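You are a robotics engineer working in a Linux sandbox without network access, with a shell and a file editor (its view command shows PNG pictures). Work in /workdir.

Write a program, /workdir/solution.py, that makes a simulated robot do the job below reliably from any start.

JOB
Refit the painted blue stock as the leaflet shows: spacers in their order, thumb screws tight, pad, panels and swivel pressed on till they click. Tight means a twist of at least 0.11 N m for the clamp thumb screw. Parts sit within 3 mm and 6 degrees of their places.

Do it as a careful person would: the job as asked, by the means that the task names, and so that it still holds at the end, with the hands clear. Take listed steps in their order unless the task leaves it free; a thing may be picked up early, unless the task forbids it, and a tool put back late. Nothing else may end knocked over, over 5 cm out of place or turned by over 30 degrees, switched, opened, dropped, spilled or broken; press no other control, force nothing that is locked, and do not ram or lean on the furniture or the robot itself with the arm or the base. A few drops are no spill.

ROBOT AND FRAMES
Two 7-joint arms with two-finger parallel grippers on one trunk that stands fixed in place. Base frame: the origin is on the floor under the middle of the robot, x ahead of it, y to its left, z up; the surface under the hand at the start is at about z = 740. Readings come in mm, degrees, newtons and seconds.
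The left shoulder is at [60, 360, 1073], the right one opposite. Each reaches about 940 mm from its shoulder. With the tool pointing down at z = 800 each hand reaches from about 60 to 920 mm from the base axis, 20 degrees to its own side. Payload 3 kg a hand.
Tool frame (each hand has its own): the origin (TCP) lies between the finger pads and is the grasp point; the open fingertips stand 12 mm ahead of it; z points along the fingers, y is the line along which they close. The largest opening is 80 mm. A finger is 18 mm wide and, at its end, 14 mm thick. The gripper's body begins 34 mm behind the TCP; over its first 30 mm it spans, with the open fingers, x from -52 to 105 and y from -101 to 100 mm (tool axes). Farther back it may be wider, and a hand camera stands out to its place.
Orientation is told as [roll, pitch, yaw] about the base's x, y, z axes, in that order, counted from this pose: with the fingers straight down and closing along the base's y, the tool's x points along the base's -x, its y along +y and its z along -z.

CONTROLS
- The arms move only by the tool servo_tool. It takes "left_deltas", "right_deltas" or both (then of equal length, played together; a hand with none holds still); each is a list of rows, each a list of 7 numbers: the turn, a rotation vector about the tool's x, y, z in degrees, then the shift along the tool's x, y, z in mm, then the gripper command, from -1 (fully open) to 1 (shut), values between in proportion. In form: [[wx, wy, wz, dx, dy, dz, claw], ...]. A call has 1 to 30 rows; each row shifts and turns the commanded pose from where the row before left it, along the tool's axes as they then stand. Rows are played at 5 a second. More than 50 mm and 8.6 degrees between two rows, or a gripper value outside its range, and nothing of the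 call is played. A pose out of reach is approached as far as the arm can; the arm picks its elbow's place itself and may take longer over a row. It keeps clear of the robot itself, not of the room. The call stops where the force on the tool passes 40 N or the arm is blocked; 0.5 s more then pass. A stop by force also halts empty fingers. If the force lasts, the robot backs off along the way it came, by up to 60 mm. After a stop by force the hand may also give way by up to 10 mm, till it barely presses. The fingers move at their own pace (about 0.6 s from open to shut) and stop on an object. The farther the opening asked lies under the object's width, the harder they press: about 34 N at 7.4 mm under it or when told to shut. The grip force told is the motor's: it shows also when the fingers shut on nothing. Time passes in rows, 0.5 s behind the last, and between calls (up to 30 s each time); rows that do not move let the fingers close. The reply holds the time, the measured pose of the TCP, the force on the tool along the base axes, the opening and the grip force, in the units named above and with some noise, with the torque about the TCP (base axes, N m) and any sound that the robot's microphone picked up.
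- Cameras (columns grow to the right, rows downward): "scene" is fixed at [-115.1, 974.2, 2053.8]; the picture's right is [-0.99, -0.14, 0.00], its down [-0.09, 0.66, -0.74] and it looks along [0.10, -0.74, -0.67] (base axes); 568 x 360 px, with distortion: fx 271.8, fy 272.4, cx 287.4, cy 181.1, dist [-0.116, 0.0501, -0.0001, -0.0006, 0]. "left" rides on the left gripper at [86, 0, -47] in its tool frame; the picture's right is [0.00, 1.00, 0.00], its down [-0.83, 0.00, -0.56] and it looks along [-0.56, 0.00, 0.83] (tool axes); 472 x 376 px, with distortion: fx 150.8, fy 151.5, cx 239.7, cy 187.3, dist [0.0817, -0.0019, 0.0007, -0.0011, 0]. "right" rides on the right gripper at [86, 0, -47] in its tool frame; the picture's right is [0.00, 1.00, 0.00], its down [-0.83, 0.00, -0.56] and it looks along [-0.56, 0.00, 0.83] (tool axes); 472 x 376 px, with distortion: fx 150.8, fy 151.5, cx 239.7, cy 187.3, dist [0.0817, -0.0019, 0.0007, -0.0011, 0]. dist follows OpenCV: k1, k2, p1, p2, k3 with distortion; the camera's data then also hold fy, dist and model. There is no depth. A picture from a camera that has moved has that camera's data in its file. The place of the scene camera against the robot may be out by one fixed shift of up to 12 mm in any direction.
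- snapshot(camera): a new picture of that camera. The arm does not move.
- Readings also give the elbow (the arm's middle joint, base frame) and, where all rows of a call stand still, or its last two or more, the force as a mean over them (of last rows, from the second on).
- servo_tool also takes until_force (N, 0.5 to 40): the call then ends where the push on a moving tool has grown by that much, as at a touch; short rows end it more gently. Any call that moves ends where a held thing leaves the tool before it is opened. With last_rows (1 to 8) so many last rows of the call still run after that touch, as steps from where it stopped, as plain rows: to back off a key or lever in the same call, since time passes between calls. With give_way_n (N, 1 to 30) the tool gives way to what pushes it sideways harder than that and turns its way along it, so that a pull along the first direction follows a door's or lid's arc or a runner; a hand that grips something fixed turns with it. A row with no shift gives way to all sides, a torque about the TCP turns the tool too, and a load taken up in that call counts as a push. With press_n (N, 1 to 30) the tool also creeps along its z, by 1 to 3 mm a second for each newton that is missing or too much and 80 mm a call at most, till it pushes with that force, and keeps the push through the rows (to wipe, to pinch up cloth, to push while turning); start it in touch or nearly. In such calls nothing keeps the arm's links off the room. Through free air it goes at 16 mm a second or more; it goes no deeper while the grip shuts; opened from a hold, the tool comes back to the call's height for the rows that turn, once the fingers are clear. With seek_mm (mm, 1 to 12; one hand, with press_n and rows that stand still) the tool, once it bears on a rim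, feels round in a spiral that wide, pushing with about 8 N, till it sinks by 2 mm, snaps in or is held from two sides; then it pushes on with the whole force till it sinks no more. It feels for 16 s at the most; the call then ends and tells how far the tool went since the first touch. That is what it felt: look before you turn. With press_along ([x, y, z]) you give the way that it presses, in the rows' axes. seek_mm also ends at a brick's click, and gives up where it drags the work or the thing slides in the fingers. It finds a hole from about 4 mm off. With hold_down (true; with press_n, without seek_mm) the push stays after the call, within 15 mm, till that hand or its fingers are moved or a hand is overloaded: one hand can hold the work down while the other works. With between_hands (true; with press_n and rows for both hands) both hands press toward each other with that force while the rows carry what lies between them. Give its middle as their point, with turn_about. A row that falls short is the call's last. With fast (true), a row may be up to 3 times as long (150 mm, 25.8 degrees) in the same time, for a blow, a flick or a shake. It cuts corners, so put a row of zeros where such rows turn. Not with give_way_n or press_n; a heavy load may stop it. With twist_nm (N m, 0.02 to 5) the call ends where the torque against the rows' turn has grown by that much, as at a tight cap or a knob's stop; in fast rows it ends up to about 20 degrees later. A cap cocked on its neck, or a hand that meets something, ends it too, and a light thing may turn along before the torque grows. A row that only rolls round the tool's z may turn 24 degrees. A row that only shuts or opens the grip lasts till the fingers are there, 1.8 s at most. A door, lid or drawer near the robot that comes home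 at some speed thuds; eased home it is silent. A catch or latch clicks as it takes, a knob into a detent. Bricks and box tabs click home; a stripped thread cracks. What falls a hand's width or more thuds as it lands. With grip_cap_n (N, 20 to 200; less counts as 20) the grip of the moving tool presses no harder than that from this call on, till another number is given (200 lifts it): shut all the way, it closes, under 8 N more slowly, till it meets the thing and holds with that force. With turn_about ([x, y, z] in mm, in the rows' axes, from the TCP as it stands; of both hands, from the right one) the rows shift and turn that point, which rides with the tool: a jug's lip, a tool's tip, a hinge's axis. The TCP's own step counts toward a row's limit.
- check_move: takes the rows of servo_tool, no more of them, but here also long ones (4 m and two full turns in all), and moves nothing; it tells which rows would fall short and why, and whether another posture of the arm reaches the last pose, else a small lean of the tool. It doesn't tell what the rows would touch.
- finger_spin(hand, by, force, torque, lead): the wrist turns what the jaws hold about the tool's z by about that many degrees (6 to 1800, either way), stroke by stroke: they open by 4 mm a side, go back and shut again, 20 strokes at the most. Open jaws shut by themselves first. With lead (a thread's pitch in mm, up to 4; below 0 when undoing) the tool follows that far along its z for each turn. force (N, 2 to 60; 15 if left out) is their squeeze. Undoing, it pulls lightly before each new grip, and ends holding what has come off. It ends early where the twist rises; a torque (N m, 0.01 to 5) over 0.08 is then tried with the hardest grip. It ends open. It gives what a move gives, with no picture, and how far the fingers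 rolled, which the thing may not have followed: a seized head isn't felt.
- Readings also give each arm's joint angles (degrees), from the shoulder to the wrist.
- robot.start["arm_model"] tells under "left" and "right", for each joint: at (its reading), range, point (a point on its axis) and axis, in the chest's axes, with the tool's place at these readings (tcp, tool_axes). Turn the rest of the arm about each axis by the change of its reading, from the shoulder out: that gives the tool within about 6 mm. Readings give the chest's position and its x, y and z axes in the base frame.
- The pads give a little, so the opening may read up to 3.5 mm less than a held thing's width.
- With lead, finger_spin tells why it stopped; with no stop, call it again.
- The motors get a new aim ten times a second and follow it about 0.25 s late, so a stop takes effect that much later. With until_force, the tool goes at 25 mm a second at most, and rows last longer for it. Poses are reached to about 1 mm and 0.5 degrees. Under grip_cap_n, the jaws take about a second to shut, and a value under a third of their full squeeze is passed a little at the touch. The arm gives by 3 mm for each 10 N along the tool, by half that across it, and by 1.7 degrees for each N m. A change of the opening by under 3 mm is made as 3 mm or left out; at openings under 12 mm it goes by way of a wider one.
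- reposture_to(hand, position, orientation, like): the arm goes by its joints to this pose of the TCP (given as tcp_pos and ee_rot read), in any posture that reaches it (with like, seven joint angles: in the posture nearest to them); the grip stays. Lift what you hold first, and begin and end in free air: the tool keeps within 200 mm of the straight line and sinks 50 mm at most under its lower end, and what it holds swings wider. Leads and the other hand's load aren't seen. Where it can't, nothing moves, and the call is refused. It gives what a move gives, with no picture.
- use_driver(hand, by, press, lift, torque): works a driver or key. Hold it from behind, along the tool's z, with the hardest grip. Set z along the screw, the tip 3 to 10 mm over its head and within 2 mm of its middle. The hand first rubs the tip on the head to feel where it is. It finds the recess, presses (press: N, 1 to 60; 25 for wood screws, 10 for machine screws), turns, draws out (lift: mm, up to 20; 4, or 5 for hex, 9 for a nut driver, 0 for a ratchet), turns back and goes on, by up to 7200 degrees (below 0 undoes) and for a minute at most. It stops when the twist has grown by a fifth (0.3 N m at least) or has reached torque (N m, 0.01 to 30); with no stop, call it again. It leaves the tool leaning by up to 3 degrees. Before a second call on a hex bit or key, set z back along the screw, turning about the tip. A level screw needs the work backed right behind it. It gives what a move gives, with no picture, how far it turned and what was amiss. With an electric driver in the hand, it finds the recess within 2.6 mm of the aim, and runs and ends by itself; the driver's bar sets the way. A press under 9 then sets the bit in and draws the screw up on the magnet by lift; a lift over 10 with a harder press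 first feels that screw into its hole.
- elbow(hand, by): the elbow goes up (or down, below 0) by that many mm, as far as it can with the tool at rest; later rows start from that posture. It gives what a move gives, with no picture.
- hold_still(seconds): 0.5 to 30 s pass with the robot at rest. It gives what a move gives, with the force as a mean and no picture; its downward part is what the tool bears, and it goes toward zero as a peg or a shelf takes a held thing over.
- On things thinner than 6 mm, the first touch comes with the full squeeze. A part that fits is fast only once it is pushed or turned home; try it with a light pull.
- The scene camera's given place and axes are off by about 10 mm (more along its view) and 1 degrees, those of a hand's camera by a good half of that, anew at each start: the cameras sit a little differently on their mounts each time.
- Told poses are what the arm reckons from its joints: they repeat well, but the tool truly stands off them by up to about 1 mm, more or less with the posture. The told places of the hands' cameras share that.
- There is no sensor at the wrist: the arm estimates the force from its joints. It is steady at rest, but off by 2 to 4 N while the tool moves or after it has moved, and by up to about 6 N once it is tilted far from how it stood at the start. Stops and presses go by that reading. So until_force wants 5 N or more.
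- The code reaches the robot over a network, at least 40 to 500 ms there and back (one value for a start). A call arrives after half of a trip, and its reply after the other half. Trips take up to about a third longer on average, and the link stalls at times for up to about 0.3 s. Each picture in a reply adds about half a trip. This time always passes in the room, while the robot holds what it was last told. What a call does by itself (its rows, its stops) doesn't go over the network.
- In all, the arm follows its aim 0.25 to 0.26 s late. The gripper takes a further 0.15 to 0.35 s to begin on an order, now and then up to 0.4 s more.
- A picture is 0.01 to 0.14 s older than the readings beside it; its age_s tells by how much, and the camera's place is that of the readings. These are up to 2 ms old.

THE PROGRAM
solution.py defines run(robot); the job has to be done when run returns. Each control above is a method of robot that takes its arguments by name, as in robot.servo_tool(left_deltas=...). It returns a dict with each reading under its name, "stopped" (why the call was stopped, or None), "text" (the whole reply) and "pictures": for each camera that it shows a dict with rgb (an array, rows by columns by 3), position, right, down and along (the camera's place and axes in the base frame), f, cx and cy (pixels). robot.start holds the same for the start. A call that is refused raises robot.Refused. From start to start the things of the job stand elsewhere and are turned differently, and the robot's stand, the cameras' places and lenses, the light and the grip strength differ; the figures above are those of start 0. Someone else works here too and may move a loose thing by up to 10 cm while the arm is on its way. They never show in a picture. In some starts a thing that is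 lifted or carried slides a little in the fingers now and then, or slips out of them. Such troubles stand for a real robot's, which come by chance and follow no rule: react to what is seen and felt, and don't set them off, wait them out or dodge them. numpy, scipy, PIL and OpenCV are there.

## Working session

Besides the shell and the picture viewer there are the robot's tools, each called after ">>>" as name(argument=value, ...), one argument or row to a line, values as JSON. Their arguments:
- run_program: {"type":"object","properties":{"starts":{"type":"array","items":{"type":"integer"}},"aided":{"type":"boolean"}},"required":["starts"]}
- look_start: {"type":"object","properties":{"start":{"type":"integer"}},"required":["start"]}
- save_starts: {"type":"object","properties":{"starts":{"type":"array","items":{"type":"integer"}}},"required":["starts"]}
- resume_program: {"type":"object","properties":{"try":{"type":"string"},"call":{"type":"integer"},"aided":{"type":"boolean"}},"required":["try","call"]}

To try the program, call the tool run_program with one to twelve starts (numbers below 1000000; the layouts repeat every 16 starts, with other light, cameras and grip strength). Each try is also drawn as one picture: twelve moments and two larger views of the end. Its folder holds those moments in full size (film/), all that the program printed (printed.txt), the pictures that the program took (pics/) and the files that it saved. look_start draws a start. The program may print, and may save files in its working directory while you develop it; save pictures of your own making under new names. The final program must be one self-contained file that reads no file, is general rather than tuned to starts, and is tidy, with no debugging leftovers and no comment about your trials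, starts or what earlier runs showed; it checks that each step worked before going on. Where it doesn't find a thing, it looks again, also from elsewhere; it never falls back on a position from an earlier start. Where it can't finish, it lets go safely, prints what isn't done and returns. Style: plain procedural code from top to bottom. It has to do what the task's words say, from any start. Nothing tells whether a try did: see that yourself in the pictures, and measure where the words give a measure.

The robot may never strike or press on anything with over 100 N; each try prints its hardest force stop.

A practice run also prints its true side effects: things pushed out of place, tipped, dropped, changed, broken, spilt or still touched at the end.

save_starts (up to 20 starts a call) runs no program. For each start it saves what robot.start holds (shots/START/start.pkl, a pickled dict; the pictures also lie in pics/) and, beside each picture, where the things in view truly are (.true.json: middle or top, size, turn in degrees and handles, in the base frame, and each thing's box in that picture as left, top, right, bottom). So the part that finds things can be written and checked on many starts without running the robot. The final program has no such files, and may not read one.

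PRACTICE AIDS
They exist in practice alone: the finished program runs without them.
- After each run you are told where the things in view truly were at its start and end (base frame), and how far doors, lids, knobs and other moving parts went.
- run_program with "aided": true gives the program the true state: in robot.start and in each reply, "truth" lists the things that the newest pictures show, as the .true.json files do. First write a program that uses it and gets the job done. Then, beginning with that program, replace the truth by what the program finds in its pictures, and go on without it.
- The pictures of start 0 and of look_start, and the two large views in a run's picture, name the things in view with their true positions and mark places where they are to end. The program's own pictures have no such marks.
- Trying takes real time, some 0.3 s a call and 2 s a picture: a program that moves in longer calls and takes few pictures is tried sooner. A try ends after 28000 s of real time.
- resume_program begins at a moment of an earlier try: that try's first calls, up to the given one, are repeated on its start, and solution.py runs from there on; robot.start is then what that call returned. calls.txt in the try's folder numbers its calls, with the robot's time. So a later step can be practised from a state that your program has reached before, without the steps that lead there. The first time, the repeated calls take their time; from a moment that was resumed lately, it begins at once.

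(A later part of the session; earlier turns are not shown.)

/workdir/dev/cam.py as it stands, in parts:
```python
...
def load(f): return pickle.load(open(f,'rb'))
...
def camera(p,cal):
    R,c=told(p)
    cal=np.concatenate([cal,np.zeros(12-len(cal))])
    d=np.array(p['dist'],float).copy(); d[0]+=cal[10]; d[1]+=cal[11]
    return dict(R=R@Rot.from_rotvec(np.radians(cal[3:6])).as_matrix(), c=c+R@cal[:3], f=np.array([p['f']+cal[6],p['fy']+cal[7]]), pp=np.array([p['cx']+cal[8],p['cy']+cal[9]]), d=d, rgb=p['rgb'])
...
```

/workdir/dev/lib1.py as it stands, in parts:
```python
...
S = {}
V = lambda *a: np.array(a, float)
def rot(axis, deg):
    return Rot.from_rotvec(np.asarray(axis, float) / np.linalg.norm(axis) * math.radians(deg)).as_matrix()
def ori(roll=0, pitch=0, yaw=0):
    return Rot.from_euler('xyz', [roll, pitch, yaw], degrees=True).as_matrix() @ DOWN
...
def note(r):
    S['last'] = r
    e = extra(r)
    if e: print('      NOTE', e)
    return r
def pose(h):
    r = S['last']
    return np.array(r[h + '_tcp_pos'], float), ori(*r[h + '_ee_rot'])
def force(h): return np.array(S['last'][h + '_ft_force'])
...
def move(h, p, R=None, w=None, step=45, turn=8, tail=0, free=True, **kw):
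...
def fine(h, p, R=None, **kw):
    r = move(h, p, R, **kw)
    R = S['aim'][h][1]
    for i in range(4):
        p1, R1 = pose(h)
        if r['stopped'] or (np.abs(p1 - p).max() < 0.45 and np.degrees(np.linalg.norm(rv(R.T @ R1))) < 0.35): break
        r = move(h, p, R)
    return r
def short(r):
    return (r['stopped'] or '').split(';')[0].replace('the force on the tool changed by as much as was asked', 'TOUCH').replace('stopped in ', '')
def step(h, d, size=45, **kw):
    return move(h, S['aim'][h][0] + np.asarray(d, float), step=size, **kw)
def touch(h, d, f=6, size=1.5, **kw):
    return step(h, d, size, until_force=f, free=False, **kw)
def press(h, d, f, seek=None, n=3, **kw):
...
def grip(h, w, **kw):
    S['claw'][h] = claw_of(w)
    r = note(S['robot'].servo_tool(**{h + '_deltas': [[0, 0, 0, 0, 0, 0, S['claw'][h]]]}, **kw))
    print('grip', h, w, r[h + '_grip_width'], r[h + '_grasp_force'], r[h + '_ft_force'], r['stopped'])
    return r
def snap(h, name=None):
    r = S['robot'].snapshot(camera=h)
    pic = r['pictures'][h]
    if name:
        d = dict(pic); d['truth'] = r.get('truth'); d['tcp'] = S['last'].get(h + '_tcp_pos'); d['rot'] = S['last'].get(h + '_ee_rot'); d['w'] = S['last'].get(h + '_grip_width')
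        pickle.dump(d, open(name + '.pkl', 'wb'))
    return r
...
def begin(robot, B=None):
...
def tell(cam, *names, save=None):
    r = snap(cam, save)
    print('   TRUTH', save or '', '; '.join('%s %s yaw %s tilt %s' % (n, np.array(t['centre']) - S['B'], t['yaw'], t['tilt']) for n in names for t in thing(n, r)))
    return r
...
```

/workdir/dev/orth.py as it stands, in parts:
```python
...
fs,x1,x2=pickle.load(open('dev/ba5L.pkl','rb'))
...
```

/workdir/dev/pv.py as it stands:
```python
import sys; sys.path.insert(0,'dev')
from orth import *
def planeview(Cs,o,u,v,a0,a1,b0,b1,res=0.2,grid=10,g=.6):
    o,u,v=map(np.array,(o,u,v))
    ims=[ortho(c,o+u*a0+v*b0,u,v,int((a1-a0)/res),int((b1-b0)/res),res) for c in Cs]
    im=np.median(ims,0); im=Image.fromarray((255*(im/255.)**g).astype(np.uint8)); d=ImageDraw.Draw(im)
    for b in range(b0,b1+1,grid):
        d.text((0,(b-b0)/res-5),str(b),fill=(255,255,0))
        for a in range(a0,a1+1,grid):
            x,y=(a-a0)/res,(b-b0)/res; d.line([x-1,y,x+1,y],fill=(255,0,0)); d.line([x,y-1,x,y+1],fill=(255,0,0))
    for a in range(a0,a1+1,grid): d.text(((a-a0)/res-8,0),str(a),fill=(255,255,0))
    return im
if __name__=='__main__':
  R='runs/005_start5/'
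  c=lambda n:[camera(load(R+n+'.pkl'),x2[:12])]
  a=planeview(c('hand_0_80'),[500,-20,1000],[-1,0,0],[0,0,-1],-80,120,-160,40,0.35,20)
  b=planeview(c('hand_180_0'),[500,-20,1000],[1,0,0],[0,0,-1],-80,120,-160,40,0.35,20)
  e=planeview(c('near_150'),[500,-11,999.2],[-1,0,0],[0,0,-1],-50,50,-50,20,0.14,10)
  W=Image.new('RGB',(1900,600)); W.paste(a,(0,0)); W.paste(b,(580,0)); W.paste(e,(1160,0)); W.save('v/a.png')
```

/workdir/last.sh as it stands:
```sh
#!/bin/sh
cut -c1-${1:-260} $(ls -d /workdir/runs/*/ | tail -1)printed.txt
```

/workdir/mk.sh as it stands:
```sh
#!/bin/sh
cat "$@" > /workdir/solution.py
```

>>> run_program(
  starts=[5],
  aided=true,
)

```text
start 5: the program ran to its end; ended at 19 s after 71 calls; force stops 0; side effects: none; picture: runs/017_start5/film.png
truly, at the start (base frame, mm): white butt spacer middle [685.0, -264.0, 771.0], turned 0.0 degrees; grey butt spacer middle [685.0, -159.0, 771.0], turned 0.0 degrees; orange butt spacer middle [685.0, -212.0, 771.0], turned 0.0 degrees; blue cheek rest middle [523.0, -3.0, 771.0], turned 88.0 degrees; black recoil pad middle [685.0, -318.0, 771.0], turned 0.0 degrees; clamp thumb screw middle [492.0, 499.0, 766.0], turned -131.0 degrees; clamp thumb screw middle [573.0, 384.0, 762.0], turned -104.0 degrees; carbon side panel middle [697.0, 355.0, 760.0], turned 167.0 degrees; rubber grip panel middle [795.0, 322.0, 750.0], turned -1.0 degrees; push button swivel middle [519.0, 345.0, 784.0], turned 0.0 degrees; blue butt stock middle [676.0, 143.0, 785.0], turned -90.0 degrees; beige work board middle [630.0, 70.0, 764.0], turned -90.0 degrees; brass rod guide middle [765.0, 595.0, 767.0], turned -90.0 degrees; wooden rod handle middle [910.0, 545.0, 811.0], turned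 -90.0 degrees
truly, at the end (base frame, mm): white butt spacer middle [685.0, -264.0, 771.0], turned 0.0 degrees; grey butt spacer middle [685.0, -159.0, 771.0], turned 0.0 degrees; orange butt spacer middle [685.0, -212.0, 771.0], turned 0.0 degrees; blue cheek rest middle [523.0, -3.0, 771.0], turned 88.0 degrees; black recoil pad middle [685.0, -318.0, 771.0], turned 0.0 degrees; clamp thumb screw middle [492.0, 499.0, 766.0], turned -131.0 degrees; clamp thumb screw middle [573.0, 384.0, 762.0], turned -104.0 degrees; carbon side panel middle [697.0, 355.0, 760.0], turned 167.0 degrees; rubber grip panel middle [795.0, 322.0, 750.0], turned -1.0 degrees; push button swivel middle [519.0, 345.0, 784.0], turned 0.0 degrees; blue butt stock middle [676.0, 143.0, 785.0], turned -90.0 degrees; beige work board middle [630.0, 70.0, 764.0], turned -90.0 degrees; stock leaflet middle [926.0, 48.0, 873.0], turned -97.0 degrees
down25 [ -15.  -145.4  830.4] [40.4, 40.4, -1.9, 101.1, -40.0, 25.4, 79.1] [265.0, 188.1, 1260.0]
  0 0 0 row 3 (row 3: the arm would meet the other arm; short by 39.0 mm and 0.0 degrees; no clear posture reaches the last pose from here; it does with the tool turned by [0.0, 
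  0 0 20 ok
  0 25 0 ok
  0 25 20 ok
  0 45 0 ok
  0 45 20 ok
  0 65 0 ok
  0 65 20 ok
  90 0 0 row 4 (row 4: the arm would meet the other arm; short by 40.0 mm and 0.0 degrees; no clear posture reaches the last pose from here; it does with the tool turned by [0.0, 
  90 0 20 ok
  90 25 0 ok
  90 25 20 ok
  90 45 0 ok
  90 45 20 ok
  90 65 0 ok
  90 65 20 ok
  -90 0 0 row 4 (row 4: the arm would meet the other arm; short by 80.0 mm and 0.0 degrees; no clear posture reaches the last pose from here; it does with the tool turned by [0.0, 
  -90 0 20 ok
  -90 25 0 ok
  -90 25 20 ok
  -90 45 0 ok
  -90 45 20 ok
  -90 65 0 ok
  -90 65 20 ok
  180 0 0 row 6 (row 6: the arm would meet the other arm; short by 40.0 mm and 0.0 degrees; no clear posture reaches the last pose from here; it does with the tool turned by [15.0,
  180 0 20 ok
  180 25 0 ok
  180 25 20 ok
  180 45 0 ok
  180 45 20 ok
  180 65 0 ok
  180 65 20 ok
move left to [ -15. -145.  900.] at [-51.5  49.  949.3] rot [ 14.   43.7 -44.4] F [-0.5, -1.3, 1.4] w 26.0 
move left to [ -15. -145.  830.] at [-52.6  48.4 947.4] rot [ 13.9  43.  -44.3] F [-1.5, 0.0, 1.1] w 26.0 
up45 [-52.6  48.4 947.4] [94.0, 98.8, -104.5, 115.7, 92.7, 106.2, 118.7] [117.8, 40.0, 1045.0]
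  0 0 0 ok
  0 0 20 ok
  0 25 0 ok
  0 25 20 ok
  0 45 0 ok
  0 45 20 ok
  0 65 0 ok
  0 65 20 ok
  90 0 0 ok
  90 0 20 ok
  90 25 0 ok
  90 25 20 ok
  90 45 0 ok
  90 45 20 ok
  90 65 0 ok
  90 65 20 ok
  -90 0 0 ok
  -90 0 20 ok
  -90 25 0 ok
  -90 25 20 ok
  -90 45 0 ok
  -90 45 20 ok
  -90 65 0 ok
  -90 65 20 ok
  180 0 0 ok
  180 0 20 ok
  180 25 0 ok
  180 25 20 ok
  180 45 0 ok
  180 45 20 ok
  180 65 0 ok
  180 65 20 ok
```

```bash
cd /workdir; ./last.sh 200
```

```text
down25 [ -15.  -145.4  830.4] [40.4, 40.4, -1.9, 101.1, -40.0, 25.4, 79.1] [265.0, 188.1, 1260.0]
  0 0 0 row 3 (row 3: the arm would meet the other arm; short by 39.0 mm and 0.0 degrees; no clear posture reaches the last pose from here; it does with the tool turned by [0.0, 
  0 0 20 ok
  0 25 0 ok
  0 25 20 ok
  0 45 0 ok
  0 45 20 ok
  0 65 0 ok
  0 65 20 ok
  90 0 0 row 4 (row 4: the arm would meet the other arm; short by 40.0 mm and 0.0 degrees; no clear posture reaches the last pose from here; it does with the tool turned by [0.0, 
  90 0 20 ok
  90 25 0 ok
  90 25 20 ok
  90 45 0 ok
  90 45 20 ok
  90 65 0 ok
  90 65 20 ok
  -90 0 0 row 4 (row 4: the arm would meet the other arm; short by 80.0 mm and 0.0 degrees; no clear posture reaches the last pose from here; it does with the tool turned by [0.0, 
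  -90 0 20 ok
  -90 25 0 ok
  -90 25 20 ok
  -90 45 0 ok
  -90 45 20 ok
  -90 65 0 ok
  -90 65 20 ok
  180 0 0 row 6 (row 6: the arm would meet the other arm; short by 40.0 mm and 0.0 degrees; no clear posture reaches the last pose from here; it does with the tool turned by [15.0,
  180 0 20 ok
  180 25 0 ok
  180 25 20 ok
  180 45 0 ok
  180 45 20 ok
  180 65 0 ok
  180 65 20 ok
move left to [ -15. -145.  900.] at [-51.5  49.  949.3] rot [ 14.   43.7 -44.4] F [-0.5, -1.3, 1.4] w 26.0 
move left to [ -15. -145.  830.] at [-52.6  48.4 947.4] rot [ 13.9  43.  -44.3] F [-1.5, 0.0, 1.1] w 26.0 
up45 [-52.6  48.4 947.4] [94.0, 98.8, -104.5, 115.7, 92.7, 106.2, 118.7] [117.8, 40.0, 1045.0]
  0 0 0 ok
  0 0 20 ok
  0 25 0 ok
  0 25 20 ok
  0 45 0 ok
  0 45 20 ok
  0 65 0 ok
  0 65 20 ok
  90 0 0 ok
  90 0 20 ok
  90 25 0 ok
  90 25 20 ok
  90 45 0 ok
  90 45 20 ok
  90 65 0 ok
  90 65 20 ok
  -90 0 0 ok
  -90 0 20 ok
  -90 25 0 ok
  -90 25 20 ok
  -90 45 0 ok
  -90 45 20 ok
  -90 65 0 ok
  -90 65 20 ok
  180 0 0 ok
  180 0 20 ok
  180 25 0 ok
  180 25 20 ok
  180 45 0 ok
  180 45 20 ok
  180 65 0 ok
  180 65 20 ok
```

```bash
cd /workdir; cat > dev/e7.py <<'EOF'
def run(robot):
    B = begin(robot, [630, 70, 0])
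    h, o = 'right', 'left'
    pad = V(685, -317.3, 771.5)
    move(o, B + [-40, 150, 900], ori(0, -15, 0), w=44)
    move(h, pose(h)[0] + [0, 0, 30], ori())
    move(h, pad + [0, 0, 90], ori(), w=44)
    D = 18
    fine(h, pad + [0, 0, D])
    grip(h, 0)
    step(h, [0, 0, 20], 5); step(h, [0, 0, 50])
    pad = V(676, -62.7 - 13 - 22, 771.5)
    move(h, pad + [0, 0, D + 60]); fine(h, pad + [0, 0, D + 2]); step(h, [0, 0, -2])
    step(h, [0, 0, 0], w=32, tail=3)
    step(h, [0, 0, 60])
    tell(h, 'pad', 'butt stock', save='pad0')
    move(h, B + [90, -330, 900], ori(0, 0, 90), w=0)
    RP = rot(X, 25) @ rot(Y, 10) @ ori(0, 0, 180)
    move(h, B + [90, -330, 880], RP)
    TH, G, D = 5.5, 55, 13
    R = ori(0, -15, 0)
    move(o, pad + [-G, 0, 100], R); fine(o, pad + [-G, 0, D])
    grip(o, 0)
    g0 = pose(o)[0]
    step(o, [0, 0, 13.3], 4)
    Q = rot(Z, TH)
    mouth = V(676 + 38, -62.7 - 3, 784.8)
    p = mouth + Q @ V(-38 - G, -13, D)
    fine(o, p + [0, -3, 0], Q @ R)
    fine(o, p)
    tell(o, 'pad', save='pad1')
    touch(o, [0, 20, 0], 7)
    tell(o, 'pad', 'work board', save='pad2')
    m = pose(o)[0] - Q @ V(-38 - G, -13, D)
    print('mouth', m - B)
    tip = lambda p: V(*p) - RP @ V(0, -13.8, 12.5)
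    print(RP[:, 1], tip([0, 0, 0]))
    q = tip([m[0] - 6, m[1] - 26 - 8, 786])
    move(h, q + [0, -40, 50]); move(h, q)
    print(S['last']['right_joint angles'])
    tell(o, 'pad', 'work board'); snap(h, 'pad3'); snap('scene', 'scene')
    touch(h, [0, 14, 0], 5)
    press(h, Y, 9, hold_down=True)
    tell(o, 'pad', 'work board')
    step(o, [0, -1.5, 0], w=29, tail=3, free=False)
    tell(o, 'pad', 'work board', save='pad4')
    step(o, [-28, 0, 0], 4, free=False)
    tell(o, 'pad', 'work board', save='pad5')
    note(robot.hold_still(seconds=2))
    tell(o, 'pad', 'work board')
    step(o, [-10, 0, 60])
    S['cmd'][h] = S['aim'][h] = pose(h)
    print('right', pose(h)[0] - B, force(h))
    step(h, [0, -8, 0])
    move(o, B + [40, 90, 860], ori(), w=0); move(o, B + [40, 90, 822])
    touch(o, [0, 0, -10], 5)
    press(o, -Z, 25, hold_down=True)
    step(h, [-30, -5, 0])
    touch(h, [0, 30, 0], 8)
    tell(h, 'pad', 'work board', 'butt stock', save='pad6')
    for f in (12, 16, 20, 25, 30):
        press(h, Y, f)
        tell(h, 'pad', 'work board', 'butt stock')
    step(h, [0, -20, 0]); step(h, [0, 0, 80])
    S['cmd'][o] = S['aim'][o] = pose(o)
    step(o, [0, 0, 60])
    tell(h, 'pad', 'work board', 'butt stock', save='pad7')
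EOF
./mk.sh dev/lib1.py dev/e7.py
```

```text
(no output)
```

>>> resume_program(
  try="009_start5",
  call=128,
  aided=true,
)

```text
start 5: the program ran to its end; ended at 254 s after 75 calls; force stops 0; side effects: none; picture: runs/018_start5/film.png
truly, at the start (base frame, mm): white butt spacer middle [685.0, -264.0, 771.0], turned 0.0 degrees; grey butt spacer middle [685.0, -159.0, 771.0], turned 0.0 degrees; orange butt spacer middle [685.0, -212.0, 771.0], turned 0.0 degrees; blue cheek rest middle [523.0, -3.0, 771.0], turned 88.0 degrees; black recoil pad middle [685.0, -318.0, 771.0], turned 0.0 degrees; clamp thumb screw middle [492.0, 499.0, 766.0], turned -131.0 degrees; clamp thumb screw middle [573.0, 384.0, 762.0], turned -104.0 degrees; carbon side panel middle [697.0, 355.0, 760.0], turned 167.0 degrees; rubber grip panel middle [795.0, 322.0, 750.0], turned -1.0 degrees; push button swivel middle [519.0, 345.0, 784.0], turned 0.0 degrees; blue butt stock middle [676.0, 143.0, 785.0], turned -90.0 degrees; beige work board middle [630.0, 70.0, 764.0], turned -90.0 degrees; brass rod guide middle [765.0, 595.0, 767.0], turned -90.0 degrees; wooden rod handle middle [910.0, 545.0, 811.0], turned -90.0 degrees
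truly, at the end (base frame, mm): white butt spacer middle [679.0, -27.0, 784.0], turned 0.0 degrees; grey butt spacer middle [679.0, -36.0, 784.0], turned 1.0 degrees; orange butt spacer middle [678.0, -45.0, 784.0], turned 2.0 degrees; blue cheek rest middle [523.0, -2.0, 771.0], turned 88.0 degrees; black recoil pad middle [680.0, -68.0, 779.0], turned 7.0 degrees; clamp thumb screw middle [492.0, 500.0, 766.0], turned -131.0 degrees; clamp thumb screw middle [573.0, 385.0, 762.0], turned -104.0 degrees; carbon side panel middle [697.0, 356.0, 760.0], turned 167.0 degrees; rubber grip panel middle [795.0, 322.0, 750.0], turned -1.0 degrees; push button swivel middle [519.0, 346.0, 784.0], turned 0.0 degrees; blue butt stock middle [677.0, 145.0, 785.0], turned -90.0 degrees; beige work board middle [630.0, 71.0, 764.0], turned -90.0 degrees; stock leaflet middle [926.0, 48.0, 873.0], turned -97.0 degrees
yaw -90.0 tilt 0
   TRUTH  pad [  47. -137.  784.] yaw 7.0 tilt 90; work board [  0.   1. 764.] yaw -90.0 tilt 0
right [  81.3 -163.7  790.9] [ 0.1 -9.3  0.1]
move right to [  81.3 -171.7  790.9] at [  80.2 -167.2  791.5] rot [0.1 0.  0.1] F [-1.3, -1.2, -1.1] w 0.0 
move left to [ 40.  90. 812.] at [ 39.8  90.5 816.5] rot [0.1 0.  0.2] F [-0.7, -1.5, 1.3] w 0.0 row 6 (left hand): TOUCH
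press left 25 None at [ 40.1  90.4 816.4] moved [ 0.3 -0.1 -0.1] rot [ 0.  -0.1  0.2] F [-11.1, 2.5, 25.2] w 0.0 t 240.8 None
move right to [  51.3 -146.7  790.9] at [  51.3 -170.2  790.6] rot [ 0.1 -0.1  0.1] F [0.7, -2.4, 1.5] w 0.0 row 9 (right hand): TOUCH
   TRUTH pad6 pad [  48. -138.  779.] yaw 5.0 tilt 97; work board [  0.   1. 764.] yaw -90.0 tilt 0; butt stock [ 46.  75. 785.] yaw -90.0 tilt 0
press right 12 None at [  51.6 -168.4  790.7] moved [0.3 1.8 0.1] rot [ 0.  -0.   0.2] F [-1.8, -11.0, 2.6] w 0.0 t 246.0 None
   TRUTH  pad [  48. -138.  779.] yaw 6.0 tilt 96; work board [  0.   1. 764.] yaw -90.0 tilt 0; butt stock [ 46.  75. 785.] yaw -90.0 tilt 0
press right 16 None at [  52.1 -167.7  791.2] moved [0.5 0.7 0.5] rot [-0.1 -0.   0.1] F [-3.4, -15.3, 3.2] w 0.0 t 247.3 None
   TRUTH  pad [  49. -138.  779.] yaw 6.0 tilt 96; work board [  0.   1. 764.] yaw -90.0 tilt 0; butt stock [ 46.  75. 785.] yaw -90.0 tilt 0
press right 20 None at [  52.5 -166.8  791.3] moved [0.4 0.9 0.1] rot [-0.2 -0.1  0. ] F [-2.5, -20.3, 3.4] w 0.0 t 248.6 None
   TRUTH  pad [  49. -137.  779.] yaw 6.0 tilt 95; work board [  0.   1. 764.] yaw -90.0 tilt 0; butt stock [ 46.  75. 785.] yaw -90.0 tilt 0
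press right 25 None at [  53.3 -166.1  791.9] moved [0.8 0.7 0.6] rot [-0.3 -0.1  0. ] F [-2.6, -24.0, 3.9] w 0.0 t 249.9 None
   TRUTH  pad [  50. -137.  779.] yaw 7.0 tilt 93; work board [  0.   1. 764.] yaw -90.0 tilt 0; butt stock [ 47.  75. 785.] yaw -90.0 tilt 0
press right 30 None at [  53.7 -165.2  791.9] moved [0.4 0.9 0. ] rot [-0.4 -0.1  0.1] F [-6.7, -30.3, 6.1] w 0.0 t 251.2 None
   TRUTH  pad [  51. -137.  779.] yaw 7.0 tilt 93; work board [  0.   1. 764.] yaw -90.0 tilt 0; butt stock [ 47.  75. 785.] yaw -90.0 tilt 0
move right to [  53.7 -185.2  791.9] at [  50.9 -171.6  790.4] rot [0.1 0.  0.1] F [-1.2, -0.9, 0.7] w 0.0 
move left to [ 41.8  90.6 876.5] at [ 40.   90.2 864.4] rot [ 0.2  0.  -0.1] F [-0.8, -0.3, 0.2] w 0.0 
   TRUTH pad7 pad [  50. -138.  779.] yaw 7.0 tilt 91; work board [  0.   1. 764.] yaw -90.0 tilt 0; butt stock [ 47.  75. 785.] yaw -90.0 tilt 0
```

```bash
cd /workdir; ./last.sh 200 | head -24
```

```text
grip right 0 24.6 38.0 [0.9, 0.6, 0.1] None
   TRUTH pad0 pad [  46. -167.  771.] yaw 0.0 tilt 90; butt stock [ 45.  75. 785.] yaw -90.0 tilt 0
grip left 0 24.8 37.8 [-0.2, -0.8, 1.0] None
   TRUTH pad1 pad [  47. -152.  785.] yaw 6.0 tilt 90
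move left to [  -7.3 -137.6  797.8] at [  -7.5 -145.3  798.2] rot [-0.1 -0.  -0.5] F [-0.8, -1.6, 1.0] w 26.0 row 12 (left hand): TOUCH
   TRUTH pad2 pad [  47. -140.  785.] yaw 5.0 tilt 90; work board [  0.   1. 764.] yaw -90.0 tilt 0
mouth [  83.8 -123.4  785.2]
[-0.  -0.9 -0.4] [  2.2 -17.7   5.3]
[-17.3, 61.7, 43.0, 85.9, -14.6, 48.7, -163.0]
   TRUTH  pad [  47. -139.  785.] yaw 6.0 tilt 90; work board [  0.   1. 764.] yaw -90.0 tilt 0
move right to [  80.  -161.2  791.3] at [  80.9 -166.3  791.3] rot [-0.3 -0.3 -0.1] F [-0.2, -3.0, -0.7] w 0.0 row 10 (right hand): TOUCH
press right 9 None at [  81.1 -165.1  791. ] moved [ 0.2  1.2 -0.3] rot [-0.  -0.1 -0.2] F [-1.5, -7.9, 0.2] w 0.0 t 226.3 None
   TRUTH  pad [  47. -138.  785.] yaw 6.0 tilt 90; work board [  0.   1. 764.] yaw -90.0 tilt 0
move left to [  -7.3 -146.8  797.8] at [  -8.  -146.3  798.1] rot [ 0.  -0.2  0.3] F [0.4, -2.2, 0.3] w 28.5 
   TRUTH pad4 pad [  47. -138.  785.] yaw 7.0 tilt 90; work board [  0.   1. 764.] yaw -90.0 tilt 0
move left to [ -35.3 -146.8  797.8] at [ -36.2 -145.6  798.2] rot [ 0.  -0.2  0.3] F [-0.2, -0.4, 1.1] w 29.0 
   TRUTH pad5 pad [  47. -138.  784.] yaw 7.0 tilt 90; work board [  0.   1. 764.] yaw -90.0 tilt 0
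   TRUTH  pad [  47. -137.  784.] yaw 7.0 tilt 90; work board [  0.   1. 764.] yaw -90.0 tilt 0
right [  81.3 -163.7  790.9] [ 0.1 -9.3  0.1]
move right to [  81.3 -171.7  790.9] at [  80.2 -167.2  791.5] rot [0.1 0.  0.1] F [-1.3, -1.2, -1.1] w 0.0 
move left to [ 40.  90. 812.] at [ 39.8  90.5 816.5] rot [0.1 0.  0.2] F [-0.7, -1.5, 1.3] w 0.0 row 6 (left hand): TOUCH
press left 25 None at [ 40.1  90.4 816.4] moved [ 0.3 -0.1 -0.1] rot [ 0.  -0.1  0.2] F [-11.1, 2.5, 25.2] w 0.0 t 240.8 None
move right to [  51.3 -146.7  790.9] at [  51.3 -170.2  790.6] rot [ 0.1 -0.1  0.1] F [0.7, -2.4, 1.5] w 0.0 row 9 (right hand): TOUCH
   TRUTH pad6 pad [  48. -138.  779.] yaw 5.0 tilt 97; work board [  0.   1. 764.] yaw -90.0 tilt 0; butt stock [ 46.  75. 785.] yaw -90.0 tilt 0
```

```bash
cd /workdir; python - <<'EOF'
import sys; sys.path.insert(0,'dev')
from pv import *
R='runs/005_start5/'
for n in ('hand_0_80','hand_180_0','hand_90_0','hand_90_26','hand_90_80'):
    p=load(R+n+'.pkl'); print(n,p['position'],p['along'])
c=lambda n:[camera(load(R+n+'.pkl'),x2[:12])]
a=planeview(c('hand_0_80'),[500,-20,1000],[-1,0,0],[0,0,-1],-120,120,-200,40,0.4,20,g=.45)
b=planeview(c('hand_180_0'),[500,-20,1000],[-1,0,0],[0,0,-1],-120,120,-200,40,0.4,20,g=.45)
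e=planeview(c('hand_90_26'),[500,-20,1000],[-1,0,0],[0,0,-1],-120,120,-200,40,0.4,20,g=.45)
W=Image.new('RGB',(1800,600)); W.paste(a,(0,0)); W.paste(b,(600,0)); W.paste(e,(1200,0)); W.save('v/a.png')
EOF
cat runs/005_start5/solution.py | tail -30
```

```text
hand_0_80 [ 499.   303.4 1082.4] [ 0.0034 -0.9828 -0.1846]
hand_180_0 [ 499.   303.4 1082.4] [ 0.0035 -0.9828 -0.1846]
hand_90_0 [ 499.   303.5 1082.4] [ 0.0035 -0.9828 -0.1846]
hand_90_26 [ 499.   303.5 1082.4] [ 0.0035 -0.9828 -0.1846]
hand_90_80 [ 499.   303.4 1082.4] [ 0.0035 -0.9828 -0.1846]
CAM = np.array([86.0, 0, -47.0])
LOOK = np.array([-0.562, 0, 0.827])
def cam_at(h, c, R, **kw):
    return move(h, np.asarray(c, float) - R @ CAM, R, **kw)
def begin(robot):
    S['robot'] = robot
    S['last'] = robot.start
    S['claw'] = {h: claw_of(robot.start[h + '_grip_width']) for h in ('left', 'right')}
def thing(name, r=None):
    r = r or S['robot'].start
    t = r['truth']
    if isinstance(t, dict): t = t['things']
    return [x for x in t if x['name'] == name]
def run(robot):
    begin(robot)
    P = np.array([500., -20, 1000])
    R = rot([0,0,1], -90) @ ori(0, -45, 0)
    d = R @ LOOK
    cam_at('left', P + [0, 0, 20] - d * 330, R)
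    for yaw, w in ((0, 80), (90, 80), (90, 26), (90, 0), (180, 0)):
        move('right', P, rot([0,0,1], yaw) @ ori(), w=w, tail=4)
        snap('left', f'hand_{yaw}_{w}')
        print(S['last']['right_tcp_pos'], S['last']['right_ee_rot'], S['last']['right_grip_width'])
    move('right', P, rot([0,0,1], 90) @ ori(), w=26, tail=4)
    for dist in (250, 200, 170, 150):
        cam_at('left', P + [0, 0, 10] - d * dist, R)
        snap('left', f'near_{dist}')
        print(S['last']['text'])
    for w in (80, 60, 40, 20, 8, 0):
        grip('left', w); grip('left', w); snap('left', f'own_{w}')
```

View /workdir/v/a.png

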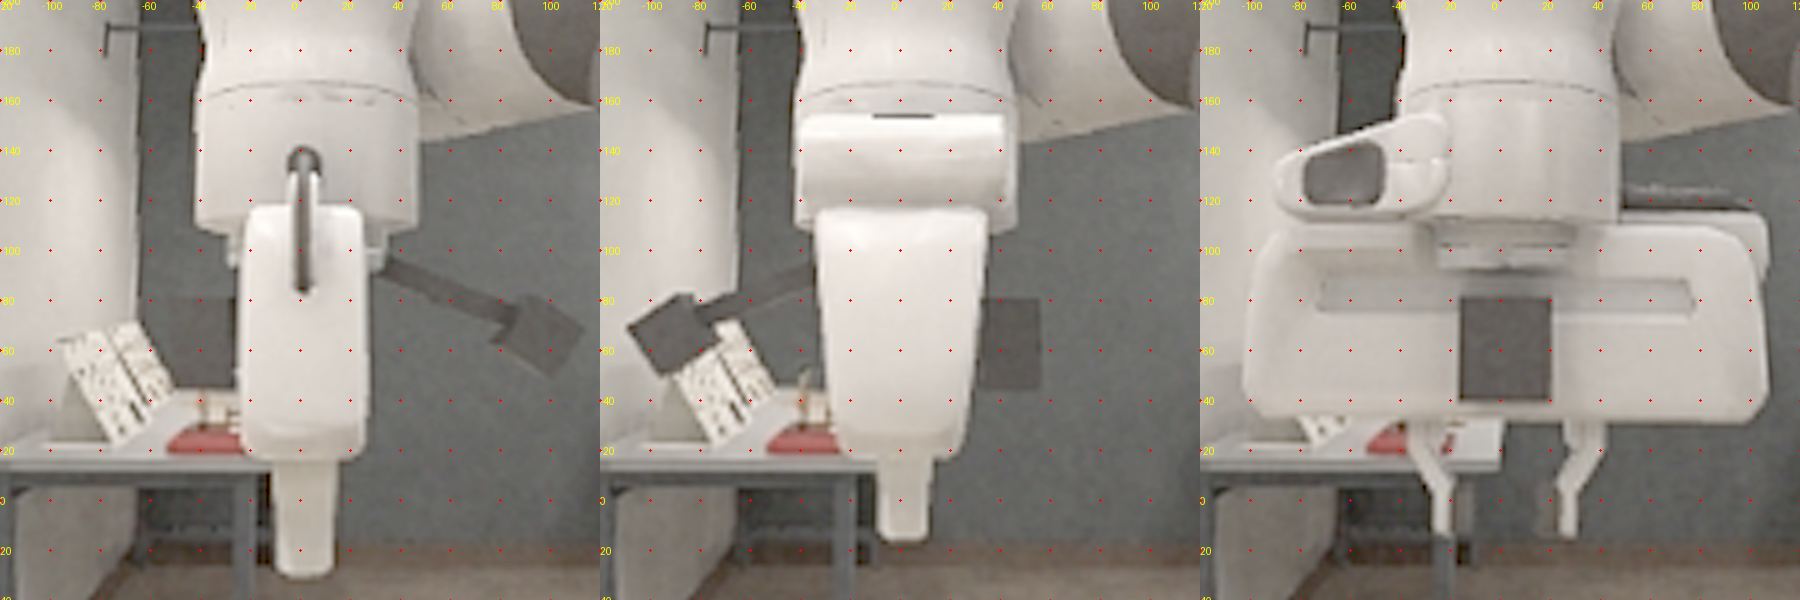

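```bash
cd /workdir; python - <<'EOF'
s=open('dev/e7.py').read()
s=s.replace("q = tip([m[0] - 6, m[1] - 26 - 8, 786])","q = tip([m[0] - 24, m[1] - 26 - 10, 786])")
s=s.replace("    step(h, [0, -8, 0])\n","    step(h, [0, -8, 0]); tell(o, 'pad', 'orange')\n")
s=s.replace("step(h, [-30, -5, 0])","step(h, [-14, -3, 0])")
open('dev/e7.py','w').write(s)
EOF
./mk.sh dev/lib1.py dev/e7.py
```

```text
(no output)
```

>>> resume_program(
  try="009_start5",
  call=128,
  aided=true,
)

```text
start 5: the program ran to its end; ended at 288 s after 80 calls; force stops 0; side effects: none; picture: runs/019_start5/film.png
truly, at the start (base frame, mm): white butt spacer middle [685.0, -264.0, 771.0], turned 0.0 degrees; grey butt spacer middle [685.0, -159.0, 771.0], turned 0.0 degrees; orange butt spacer middle [685.0, -212.0, 771.0], turned 0.0 degrees; blue cheek rest middle [523.0, -3.0, 771.0], turned 88.0 degrees; black recoil pad middle [685.0, -318.0, 771.0], turned 0.0 degrees; clamp thumb screw middle [492.0, 499.0, 766.0], turned -131.0 degrees; clamp thumb screw middle [573.0, 384.0, 762.0], turned -104.0 degrees; carbon side panel middle [697.0, 355.0, 760.0], turned 167.0 degrees; rubber grip panel middle [795.0, 322.0, 750.0], turned -1.0 degrees; push button swivel middle [519.0, 345.0, 784.0], turned 0.0 degrees; blue butt stock middle [676.0, 143.0, 785.0], turned -90.0 degrees; beige work board middle [630.0, 70.0, 764.0], turned -90.0 degrees; brass rod guide middle [765.0, 595.0, 767.0], turned -90.0 degrees; wooden rod handle middle [910.0, 545.0, 811.0], turned -90.0 degrees
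truly, at the end (base frame, mm): white butt spacer middle [678.0, -27.0, 784.0], turned 0.0 degrees; grey butt spacer middle [678.0, -36.0, 784.0], turned 1.0 degrees; orange butt spacer middle [678.0, -45.0, 784.0], turned 2.0 degrees; blue cheek rest middle [523.0, -2.0, 771.0], turned 88.0 degrees; black recoil pad middle [680.0, -68.0, 779.0], turned 7.0 degrees; clamp thumb screw middle [492.0, 500.0, 766.0], turned -131.0 degrees; clamp thumb screw middle [573.0, 385.0, 762.0], turned -104.0 degrees; carbon side panel middle [697.0, 356.0, 760.0], turned 167.0 degrees; rubber grip panel middle [795.0, 322.0, 750.0], turned -1.0 degrees; push button swivel middle [519.0, 346.0, 784.0], turned 0.0 degrees; blue butt stock middle [677.0, 145.0, 785.0], turned -90.0 degrees; beige work board middle [630.0, 71.0, 764.0], turned -90.0 degrees; stock leaflet middle [926.0, 48.0, 873.0], turned -97.0 degrees
-138.  779.] yaw 7.0 tilt 91; orange [  46. -114.  784.] yaw 1.0 tilt 90
move left to [ 40.  90. 860.] at [ -43.7 -147.5  851.1] rot [  1.  -15.3   5.6] F [0.3, -1.0, 1.5] w 0.0 
move left to [ 40.  90. 822.] at [ -43.7 -147.4  851. ] rot [  1.  -15.3   5.6] F [0.3, -0.9, 1.6] w 0.0 
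move left to [ 40.  90. 812.] at [ 31.9  96.  824.7] rot [ 0.8 -8.4  2. ] F [-1.6, -0.6, 1.4] w 0.0 
press left 25 None at [ 34.2  96.  818.2] moved [ 2.3  0.  -6.5] rot [ 0.7 -8.4  1.9] F [-7.8, 3.1, 19.8] w 0.0 t 274.1 None
move right to [  49.  -147.7  791.3] at [  49.7 -169.9  791.9] rot [0.2 0.  0.1] F [-0.6, -2.6, -1.2] w 0.0 row 9 (right hand): TOUCH
   TRUTH pad6 pad [  48. -139.  779.] yaw 7.0 tilt 90; work board [  0.   1. 764.] yaw -90.0 tilt 0; butt stock [ 46.  74. 785.] yaw -90.0 tilt 0
press right 12 None at [  50.3 -168.4  791.3] moved [ 0.6  1.5 -0.6] rot [-0.  -0.   0.1] F [-1.6, -11.6, 1.2] w 0.0 t 279.2 None
   TRUTH  pad [  48. -138.  779.] yaw 7.0 tilt 91; work board [  0.   1. 764.] yaw -90.0 tilt 0; butt stock [ 46.  75. 785.] yaw -90.0 tilt 0
press right 16 None at [  50.8 -167.6  791.5] moved [0.5 0.8 0.2] rot [-0.1 -0.   0. ] F [-2.4, -16.0, 1.7] w 0.0 t 280.5 None
   TRUTH  pad [  49. -138.  779.] yaw 7.0 tilt 91; work board [  0.   1. 764.] yaw -90.0 tilt 0; butt stock [ 47.  75. 785.] yaw -90.0 tilt 0
press right 20 None at [  51.2 -167.1  791.6] moved [0.4 0.5 0.1] rot [-0.2 -0.   0. ] F [-3.0, -19.2, 2.1] w 0.0 t 281.8 None
   TRUTH  pad [  49. -138.  779.] yaw 7.0 tilt 91; work board [  0.   1. 764.] yaw -90.0 tilt 0; butt stock [ 47.  75. 785.] yaw -90.0 tilt 0
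press right 25 None at [  51.7 -166.5  791.6] moved [0.5 0.6 0. ] rot [-0.2  0.1 -0.3] F [-0.7, -23.6, 1.5] w 0.0 t 283.1 None
   TRUTH  pad [  50. -138.  779.] yaw 7.0 tilt 91; work board [  0.   1. 764.] yaw -90.0 tilt 0; butt stock [ 47.  75. 785.] yaw -90.0 tilt 0
press right 30 None at [  51.9 -165.6  791.5] moved [ 0.2  0.9 -0.1] rot [-0.4  0.1 -0.2] F [-4.5, -29.2, 2.3] w 0.0 t 284.5 None
   TRUTH  pad [  50. -137.  779.] yaw 7.0 tilt 91; work board [  0.   1. 764.] yaw -90.0 tilt 0; butt stock [ 47.  75. 785.] yaw -90.0 tilt 0
move right to [  51.9 -185.6  791.5] at [  48.8 -171.4  791. ] rot [ 0.1  0.2 -0.2] F [-1.6, -0.8, 0.0] w 0.0 
move left to [ 35.8  96.2 877.9] at [ 34.9  96.5 866.8] rot [0.2 0.1 0.1] F [-0.3, -0.9, 0.2] w 0.0 
   TRUTH pad7 pad [  50. -138.  779.] yaw 7.0 tilt 90; work board [  0.   1. 764.] yaw -90.0 tilt 0; butt stock [ 47.  75. 785.] yaw -90.0 tilt 0
```

```bash
cd /workdir; ./last.sh 200 | head -26
```

```text
grip right 0 24.6 38.1 [-1.5, -0.1, 1.9] None
   TRUTH pad0 pad [  46. -167.  771.] yaw 0.0 tilt 90; butt stock [ 45.  75. 785.] yaw -90.0 tilt 0
grip left 0 24.8 38.3 [-0.3, -0.3, 1.1] None
   TRUTH pad1 pad [  47. -151.  784.] yaw 6.0 tilt 91
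move left to [  -7.3 -137.6  797.8] at [  -7.4 -149.6  797.3] rot [-0.1 -0.2 -0.2] F [-0.1, -1.1, 0.3] w 25.8 row 9 (left hand): TOUCH
   TRUTH pad2 pad [  47. -144.  784.] yaw 5.0 tilt 90; work board [  0.   1. 764.] yaw -90.0 tilt 0
mouth [  83.9 -127.7  784.3]
[-0.  -0.9 -0.4] [  2.2 -17.7   5.3]
[-26.0, 65.5, 52.1, 91.1, -27.5, 48.5, -155.7]
   TRUTH  pad [  47. -144.  784.] yaw 5.0 tilt 90; work board [  0.   1. 764.] yaw -90.0 tilt 0
move right to [  62.1 -167.5  791.3] at [  62.6 -172.   791.9] rot [-0.1 -0.2 -0.2] F [-0.2, -2.0, 0.2] w 0.0 row 10 (right hand): TOUCH
press right 9 None at [  63.  -169.   791.7] moved [ 0.4  3.  -0.2] rot [-0.2 -0.3  0.2] F [1.6, -5.6, 0.3] w 0.0 t 222.5 None
   TRUTH  pad [  47. -140.  784.] yaw 6.0 tilt 91; work board [  0.   1. 764.] yaw -90.0 tilt 0
move left to [  -7.4 -151.1  797.7] at [  -7.4 -148.   797.1] rot [ 0.4 -0.3  0.3] F [-1.4, 2.7, 0.3] w 29.2 
   TRUTH pad4 pad [  47. -138.  783.] yaw 7.0 tilt 91; work board [  0.   1. 764.] yaw -90.0 tilt 0
move left to [ -35.4 -151.1  797.7] at [ -35.5 -149.3  797.7] rot [ 0.3 -0.3  0.2] F [-0.6, 0.1, -0.1] w 28.8 
   TRUTH pad5 pad [  47. -138.  782.] yaw 7.0 tilt 90; work board [  0.   1. 764.] yaw -90.0 tilt 0
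   TRUTH  pad [  47. -138.  782.] yaw 7.0 tilt 90; work board [  0.   1. 764.] yaw -90.0 tilt 0
move left to [ -45.4 -151.1  857.7] at [ -44.5 -149.8  850.5] rot [ 0.3 -0.3  0.2] F [0.3, 0.4, 0.7] w 28.8 
right [  63.  -166.7  791.3] [ 0.8 -8.7  0.4]
move right to [  63.  -174.7  791.3] at [  61.9 -171.3  791.4] rot [0.2 0.  0.1] F [-0.7, -0.2, 0.1] w 0.0 
   TRUTH  pad [  47. -138.  779.] yaw 7.0 tilt 91; orange [  46. -114.  784.] yaw 1.0 tilt 90
move left to [ 40.  90. 860.] at [ -43.7 -147.5  851.1] rot [  1.  -15.3   5.6] F [0.3, -1.0, 1.5] w 0.0 
move left to [ 40.  90. 822.] at [ -43.7 -147.4  851. ] rot [  1.  -15.3   5.6] F [0.3, -0.9, 1.6] w 0.0 
move left to [ 40.  90. 812.] at [ 31.9  96.  824.7] rot [ 0.8 -8.4  2. ] F [-1.6, -0.6, 1.4] w 0.0 
press left 25 None at [ 34.2  96.  818.2] moved [ 2.3  0.  -6.5] rot [ 0.7 -8.4  1.9] F [-7.8, 3.1, 19.8] w 0.0 t 274.1 None
```

```bash
cd /workdir; cat >> dev/lib1.py <<'EOF'
def both(dl, dr, size=2, tail=0, **kw):
    n = max(1, int(math.ceil(max(np.linalg.norm(dl), np.linalg.norm(dr)) / size)))
    D = {'left': np.asarray(dl, float), 'right': np.asarray(dr, float)}
    rows = {h + '_deltas': [[0, 0, 0, *map(float, S['cmd'][h][1].T @ d / n), S['claw'][h]]] * n + [[0] * 6 + [S['claw'][h]]] * tail for h, d in D.items()}
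    before = {h: pose(h)[0] for h in D}
    r = note(S['robot'].servo_tool(**rows, **kw))
    for h, d in D.items():
        if r['stopped']: d = d * ((pose(h)[0] - before[h]) @ d) / (d @ d)
        S['cmd'][h] = (S['cmd'][h][0] + d, S['cmd'][h][1]); S['aim'][h] = S['cmd'][h]
    print('both', dl, dr, 'L', pose('left')[0] - S['B'], force('left'), 'R', pose('right')[0] - S['B'], force('right'), short(r))
    return r
def resync(h):
    S['cmd'][h] = S['aim'][h] = pose(h)
EOF
cat > dev/e7.py <<'EOF'
def run(robot):
    B = begin(robot, [630, 70, 0])
    h, o = 'right', 'left'
    pad = V(685, -317.3, 771.5)
    RL, RR = ori(0, -15, 0), ori(0, 20, 0)
    move(o, B + [-40, 150, 900], RL, w=0)
    move(h, pose(h)[0] + [0, 0, 30], ori())
    move(h, pad + [0, 0, 90], ori(), w=44)
    D = 18
    fine(h, pad + [0, 0, D])
    grip(h, 0)
    step(h, [0, 0, 20], 5); step(h, [0, 0, 50])
    pad = V(676, -60 - 13 - 8, 771.5)
    move(h, pad + [0, 0, D + 60]); fine(h, pad + [0, 0, D + 2]); step(h, [0, 0, -2])
    step(h, [0, 0, 0], w=32, tail=3)
    step(h, [0, 0, 60])
    tell(h, 'pad', 'butt stock', save='pad0')
    pr = pad + [67.5, -2, -1] - RR @ V(9, 0, 12.5)
    pl = pad + [-67.5, -2, -1] - RL @ V(-9, 0, 12.5)
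    print(pr - B, pl - B)
    move(h, pr + [4, 0, 70], RR, w=0); fine(h, pr + [4, 0, 0])
    move(o, pl + [-4, 0, 90]); fine(o, pl + [-4, 0, 0])
    print(S['last']['left_joint angles'], S['last']['right_joint angles'])
    tell(h, 'pad', save='pad1')
    for i in range(5):
        both([3, 0, 0], [-3, 0, 0], 1, 2)
    tell(h, 'pad', save='pad2'); snap(o, 'pad3')
    both([0, 0, 13.5], [0, 0, 13.5], 2, 2)
    tell(h, 'pad', save='pad4')
    both([0, 22, 0], [0, 22, 0], 1, until_force=5)
    tell(h, 'pad', 'butt stock', save='pad5')
    both([0, 2, 0], [0, 2, 0], 1, 2)
    tell(h, 'pad', 'butt stock')
    both([-16, 0, 0], [16, 0, 0], 2, 2)
    tell(h, 'pad', 'butt stock', save='pad6')
    step(o, [-15, 0, 70]); move(o, B + [-20, 90, 880], ori())
    move(o, B + [40, 90, 822])
    touch(o, [0, 0, -10], 5)
    press(o, -Z, 25, hold_down=True)
    step(h, [0, 0, 60])
    RP = rot(X, 25) @ ori()
    tip = lambda p: V(*p) - RP @ V(0, 13.8, 12.5)
    move(h, tip([676, -100, 840]), RP); move(h, tip([676, -100, 785]))
    touch(h, [0, 30, 0], 8)
    tell(h, 'pad', 'work board', 'butt stock')
    for f in (12, 16, 20, 25, 30):
        press(h, Y, f)
        tell(h, 'pad', 'work board', 'butt stock')
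    step(h, [0, -25, 0]); step(h, [0, 0, 80])
    resync(o)
    step(o, [0, 0, 60])
    tell(h, 'pad', 'work board', 'butt stock', save='pad7')
EOF
./mk.sh dev/lib1.py dev/e7.py
```

```text
(no output)
```

>>> resume_program(
  try="009_start5",
  call=128,
  aided=true,
)

```text
start 5: the program ran to its end; ended at 253 s after 73 calls; force stops 0; side effects: none; picture: runs/020_start5/film.png
truly, at the start (base frame, mm): white butt spacer middle [685.0, -264.0, 771.0], turned 0.0 degrees; grey butt spacer middle [685.0, -159.0, 771.0], turned 0.0 degrees; orange butt spacer middle [685.0, -212.0, 771.0], turned 0.0 degrees; blue cheek rest middle [523.0, -3.0, 771.0], turned 88.0 degrees; black recoil pad middle [685.0, -318.0, 771.0], turned 0.0 degrees; clamp thumb screw middle [492.0, 499.0, 766.0], turned -131.0 degrees; clamp thumb screw middle [573.0, 384.0, 762.0], turned -104.0 degrees; carbon side panel middle [697.0, 355.0, 760.0], turned 167.0 degrees; rubber grip panel middle [795.0, 322.0, 750.0], turned -1.0 degrees; push button swivel middle [519.0, 345.0, 784.0], turned 0.0 degrees; blue butt stock middle [676.0, 143.0, 785.0], turned -90.0 degrees; beige work board middle [630.0, 70.0, 764.0], turned -90.0 degrees; brass rod guide middle [765.0, 595.0, 767.0], turned -90.0 degrees; wooden rod handle middle [910.0, 545.0, 811.0], turned -90.0 degrees
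truly, at the end (base frame, mm): white butt spacer middle [678.0, -26.0, 784.0], turned 0.0 degrees; grey butt spacer middle [679.0, -34.0, 784.0], turned 0.0 degrees; orange butt spacer middle [679.0, -42.0, 784.0], turned 0.0 degrees; blue cheek rest middle [523.0, -2.0, 771.0], turned 88.0 degrees; black recoil pad middle [677.0, -74.0, 771.0], turned 0.0 degrees; clamp thumb screw middle [492.0, 500.0, 766.0], turned -131.0 degrees; clamp thumb screw middle [573.0, 385.0, 762.0], turned -104.0 degrees; carbon side panel middle [697.0, 356.0, 760.0], turned 167.0 degrees; rubber grip panel middle [795.0, 322.0, 750.0], turned -1.0 degrees; blue butt stock middle [676.0, 145.0, 785.0], turned -90.0 degrees; beige work board middle [630.0, 71.0, 764.0], turned -90.0 degrees; stock leaflet middle [926.0, 48.0, 873.0], turned -97.0 degrees
 butt stock [ 45.  75. 785.] yaw -90.0 tilt 0
move left to [-54.2 -83.1 958.7] at [-42.  -82.4 917.3] rot [-0.  0.  0.] F [-1.1, -0.5, 2.0] w 0.0 
move left to [ 40.  90. 812.] at [ 40.2  89.8 816.5] rot [ 0.  -0.1  0. ] F [-0.9, -0.4, 0.6] w 0.0 row 7 (left hand): TOUCH
press left 25 None at [ 40.4  89.6 816.4] moved [ 0.2 -0.2 -0.1] rot [-0.1 -0.1 -0.1] F [-11.0, 3.3, 24.8] w 0.0 t 234.6 None
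move right to [ 120.3 -130.9  893.1] at [ 109.6 -131.8  893.2] rot [-0.1 -1.   0.1] F [-0.5, 0.1, -0.3] w 0.0 
move right to [  46.  -157.8  790.5] at [  46.3 -173.4  790.3] rot [-0.1 -0.   0.1] F [-2.3, -3.7, -0.4] w 0.0 row 13 (right hand): TOUCH
   TRUTH  pad [  46. -143.  772.] yaw 0.0 tilt 89; work board [  0.   1. 764.] yaw -90.0 tilt 0; butt stock [ 46.  75. 785.] yaw -90.0 tilt 0
press right 12 None at [  46.5 -172.3  789.8] moved [ 0.2  1.1 -0.5] rot [-0.2  0.   0. ] F [-4.2, -10.2, -1.0] w 0.0 t 245.1 None
   TRUTH  pad [  46. -143.  772.] yaw 0.0 tilt 90; work board [  0.   1. 764.] yaw -90.0 tilt 0; butt stock [ 46.  75. 785.] yaw -90.0 tilt 0
press right 16 None at [  46.8 -171.7  789.8] moved [0.3 0.6 0. ] rot [-0.3  0.  -0.2] F [-3.8, -15.0, -1.3] w 0.0 t 246.4 None
   TRUTH  pad [  47. -142.  771.] yaw 0.0 tilt 90; work board [  0.   1. 764.] yaw -90.0 tilt 0; butt stock [ 46.  75. 785.] yaw -90.0 tilt 0
press right 20 None at [  46.9 -171.   789.9] moved [0.1 0.7 0.1] rot [-0.4  0.  -0.2] F [-6.0, -19.4, 0.5] w 0.0 t 247.8 None
   TRUTH  pad [  47. -142.  771.] yaw 0.0 tilt 90; work board [  0.   1. 764.] yaw -90.0 tilt 0; butt stock [ 46.  75. 785.] yaw -90.0 tilt 0
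press right 25 None at [  47.4 -170.3  790. ] moved [0.5 0.7 0.1] rot [-0.5  0.  -0.2] F [-8.2, -26.1, 0.5] w 0.0 t 249.1 None
   TRUTH  pad [  47. -142.  771.] yaw 0.0 tilt 90; work board [  0.   1. 764.] yaw -90.0 tilt 0; butt stock [ 46.  75. 785.] yaw -90.0 tilt 0
press right 30 None at [  47.5 -169.8  790. ] moved [0.1 0.5 0. ] rot [-0.5  0.1 -0.4] F [-8.3, -29.8, 0.7] w 0.0 t 250.4 None
   TRUTH  pad [  47. -142.  771.] yaw 0.0 tilt 90; work board [  0.   1. 764.] yaw -90.0 tilt 0; butt stock [ 46.  75. 785.] yaw -90.0 tilt 0
move right to [  47.5 -194.8  790. ] at [  46.1 -180.8  790.6] rot [-0.  -0.2  0. ] F [-1.8, 0.0, -0.9] w 0.0 
move left to [ 41.6  89.6 876.4] at [ 39.9  89.6 864.3] rot [ 0.1 -0.1  0. ] F [-1.3, 0.0, -0.3] w 0.0 
   TRUTH pad7 pad [  47. -144.  771.] yaw 0.0 tilt 90; work board [  0.   1. 764.] yaw -90.0 tilt 0; butt stock [ 46.  75. 785.] yaw -90.0 tilt 0
```

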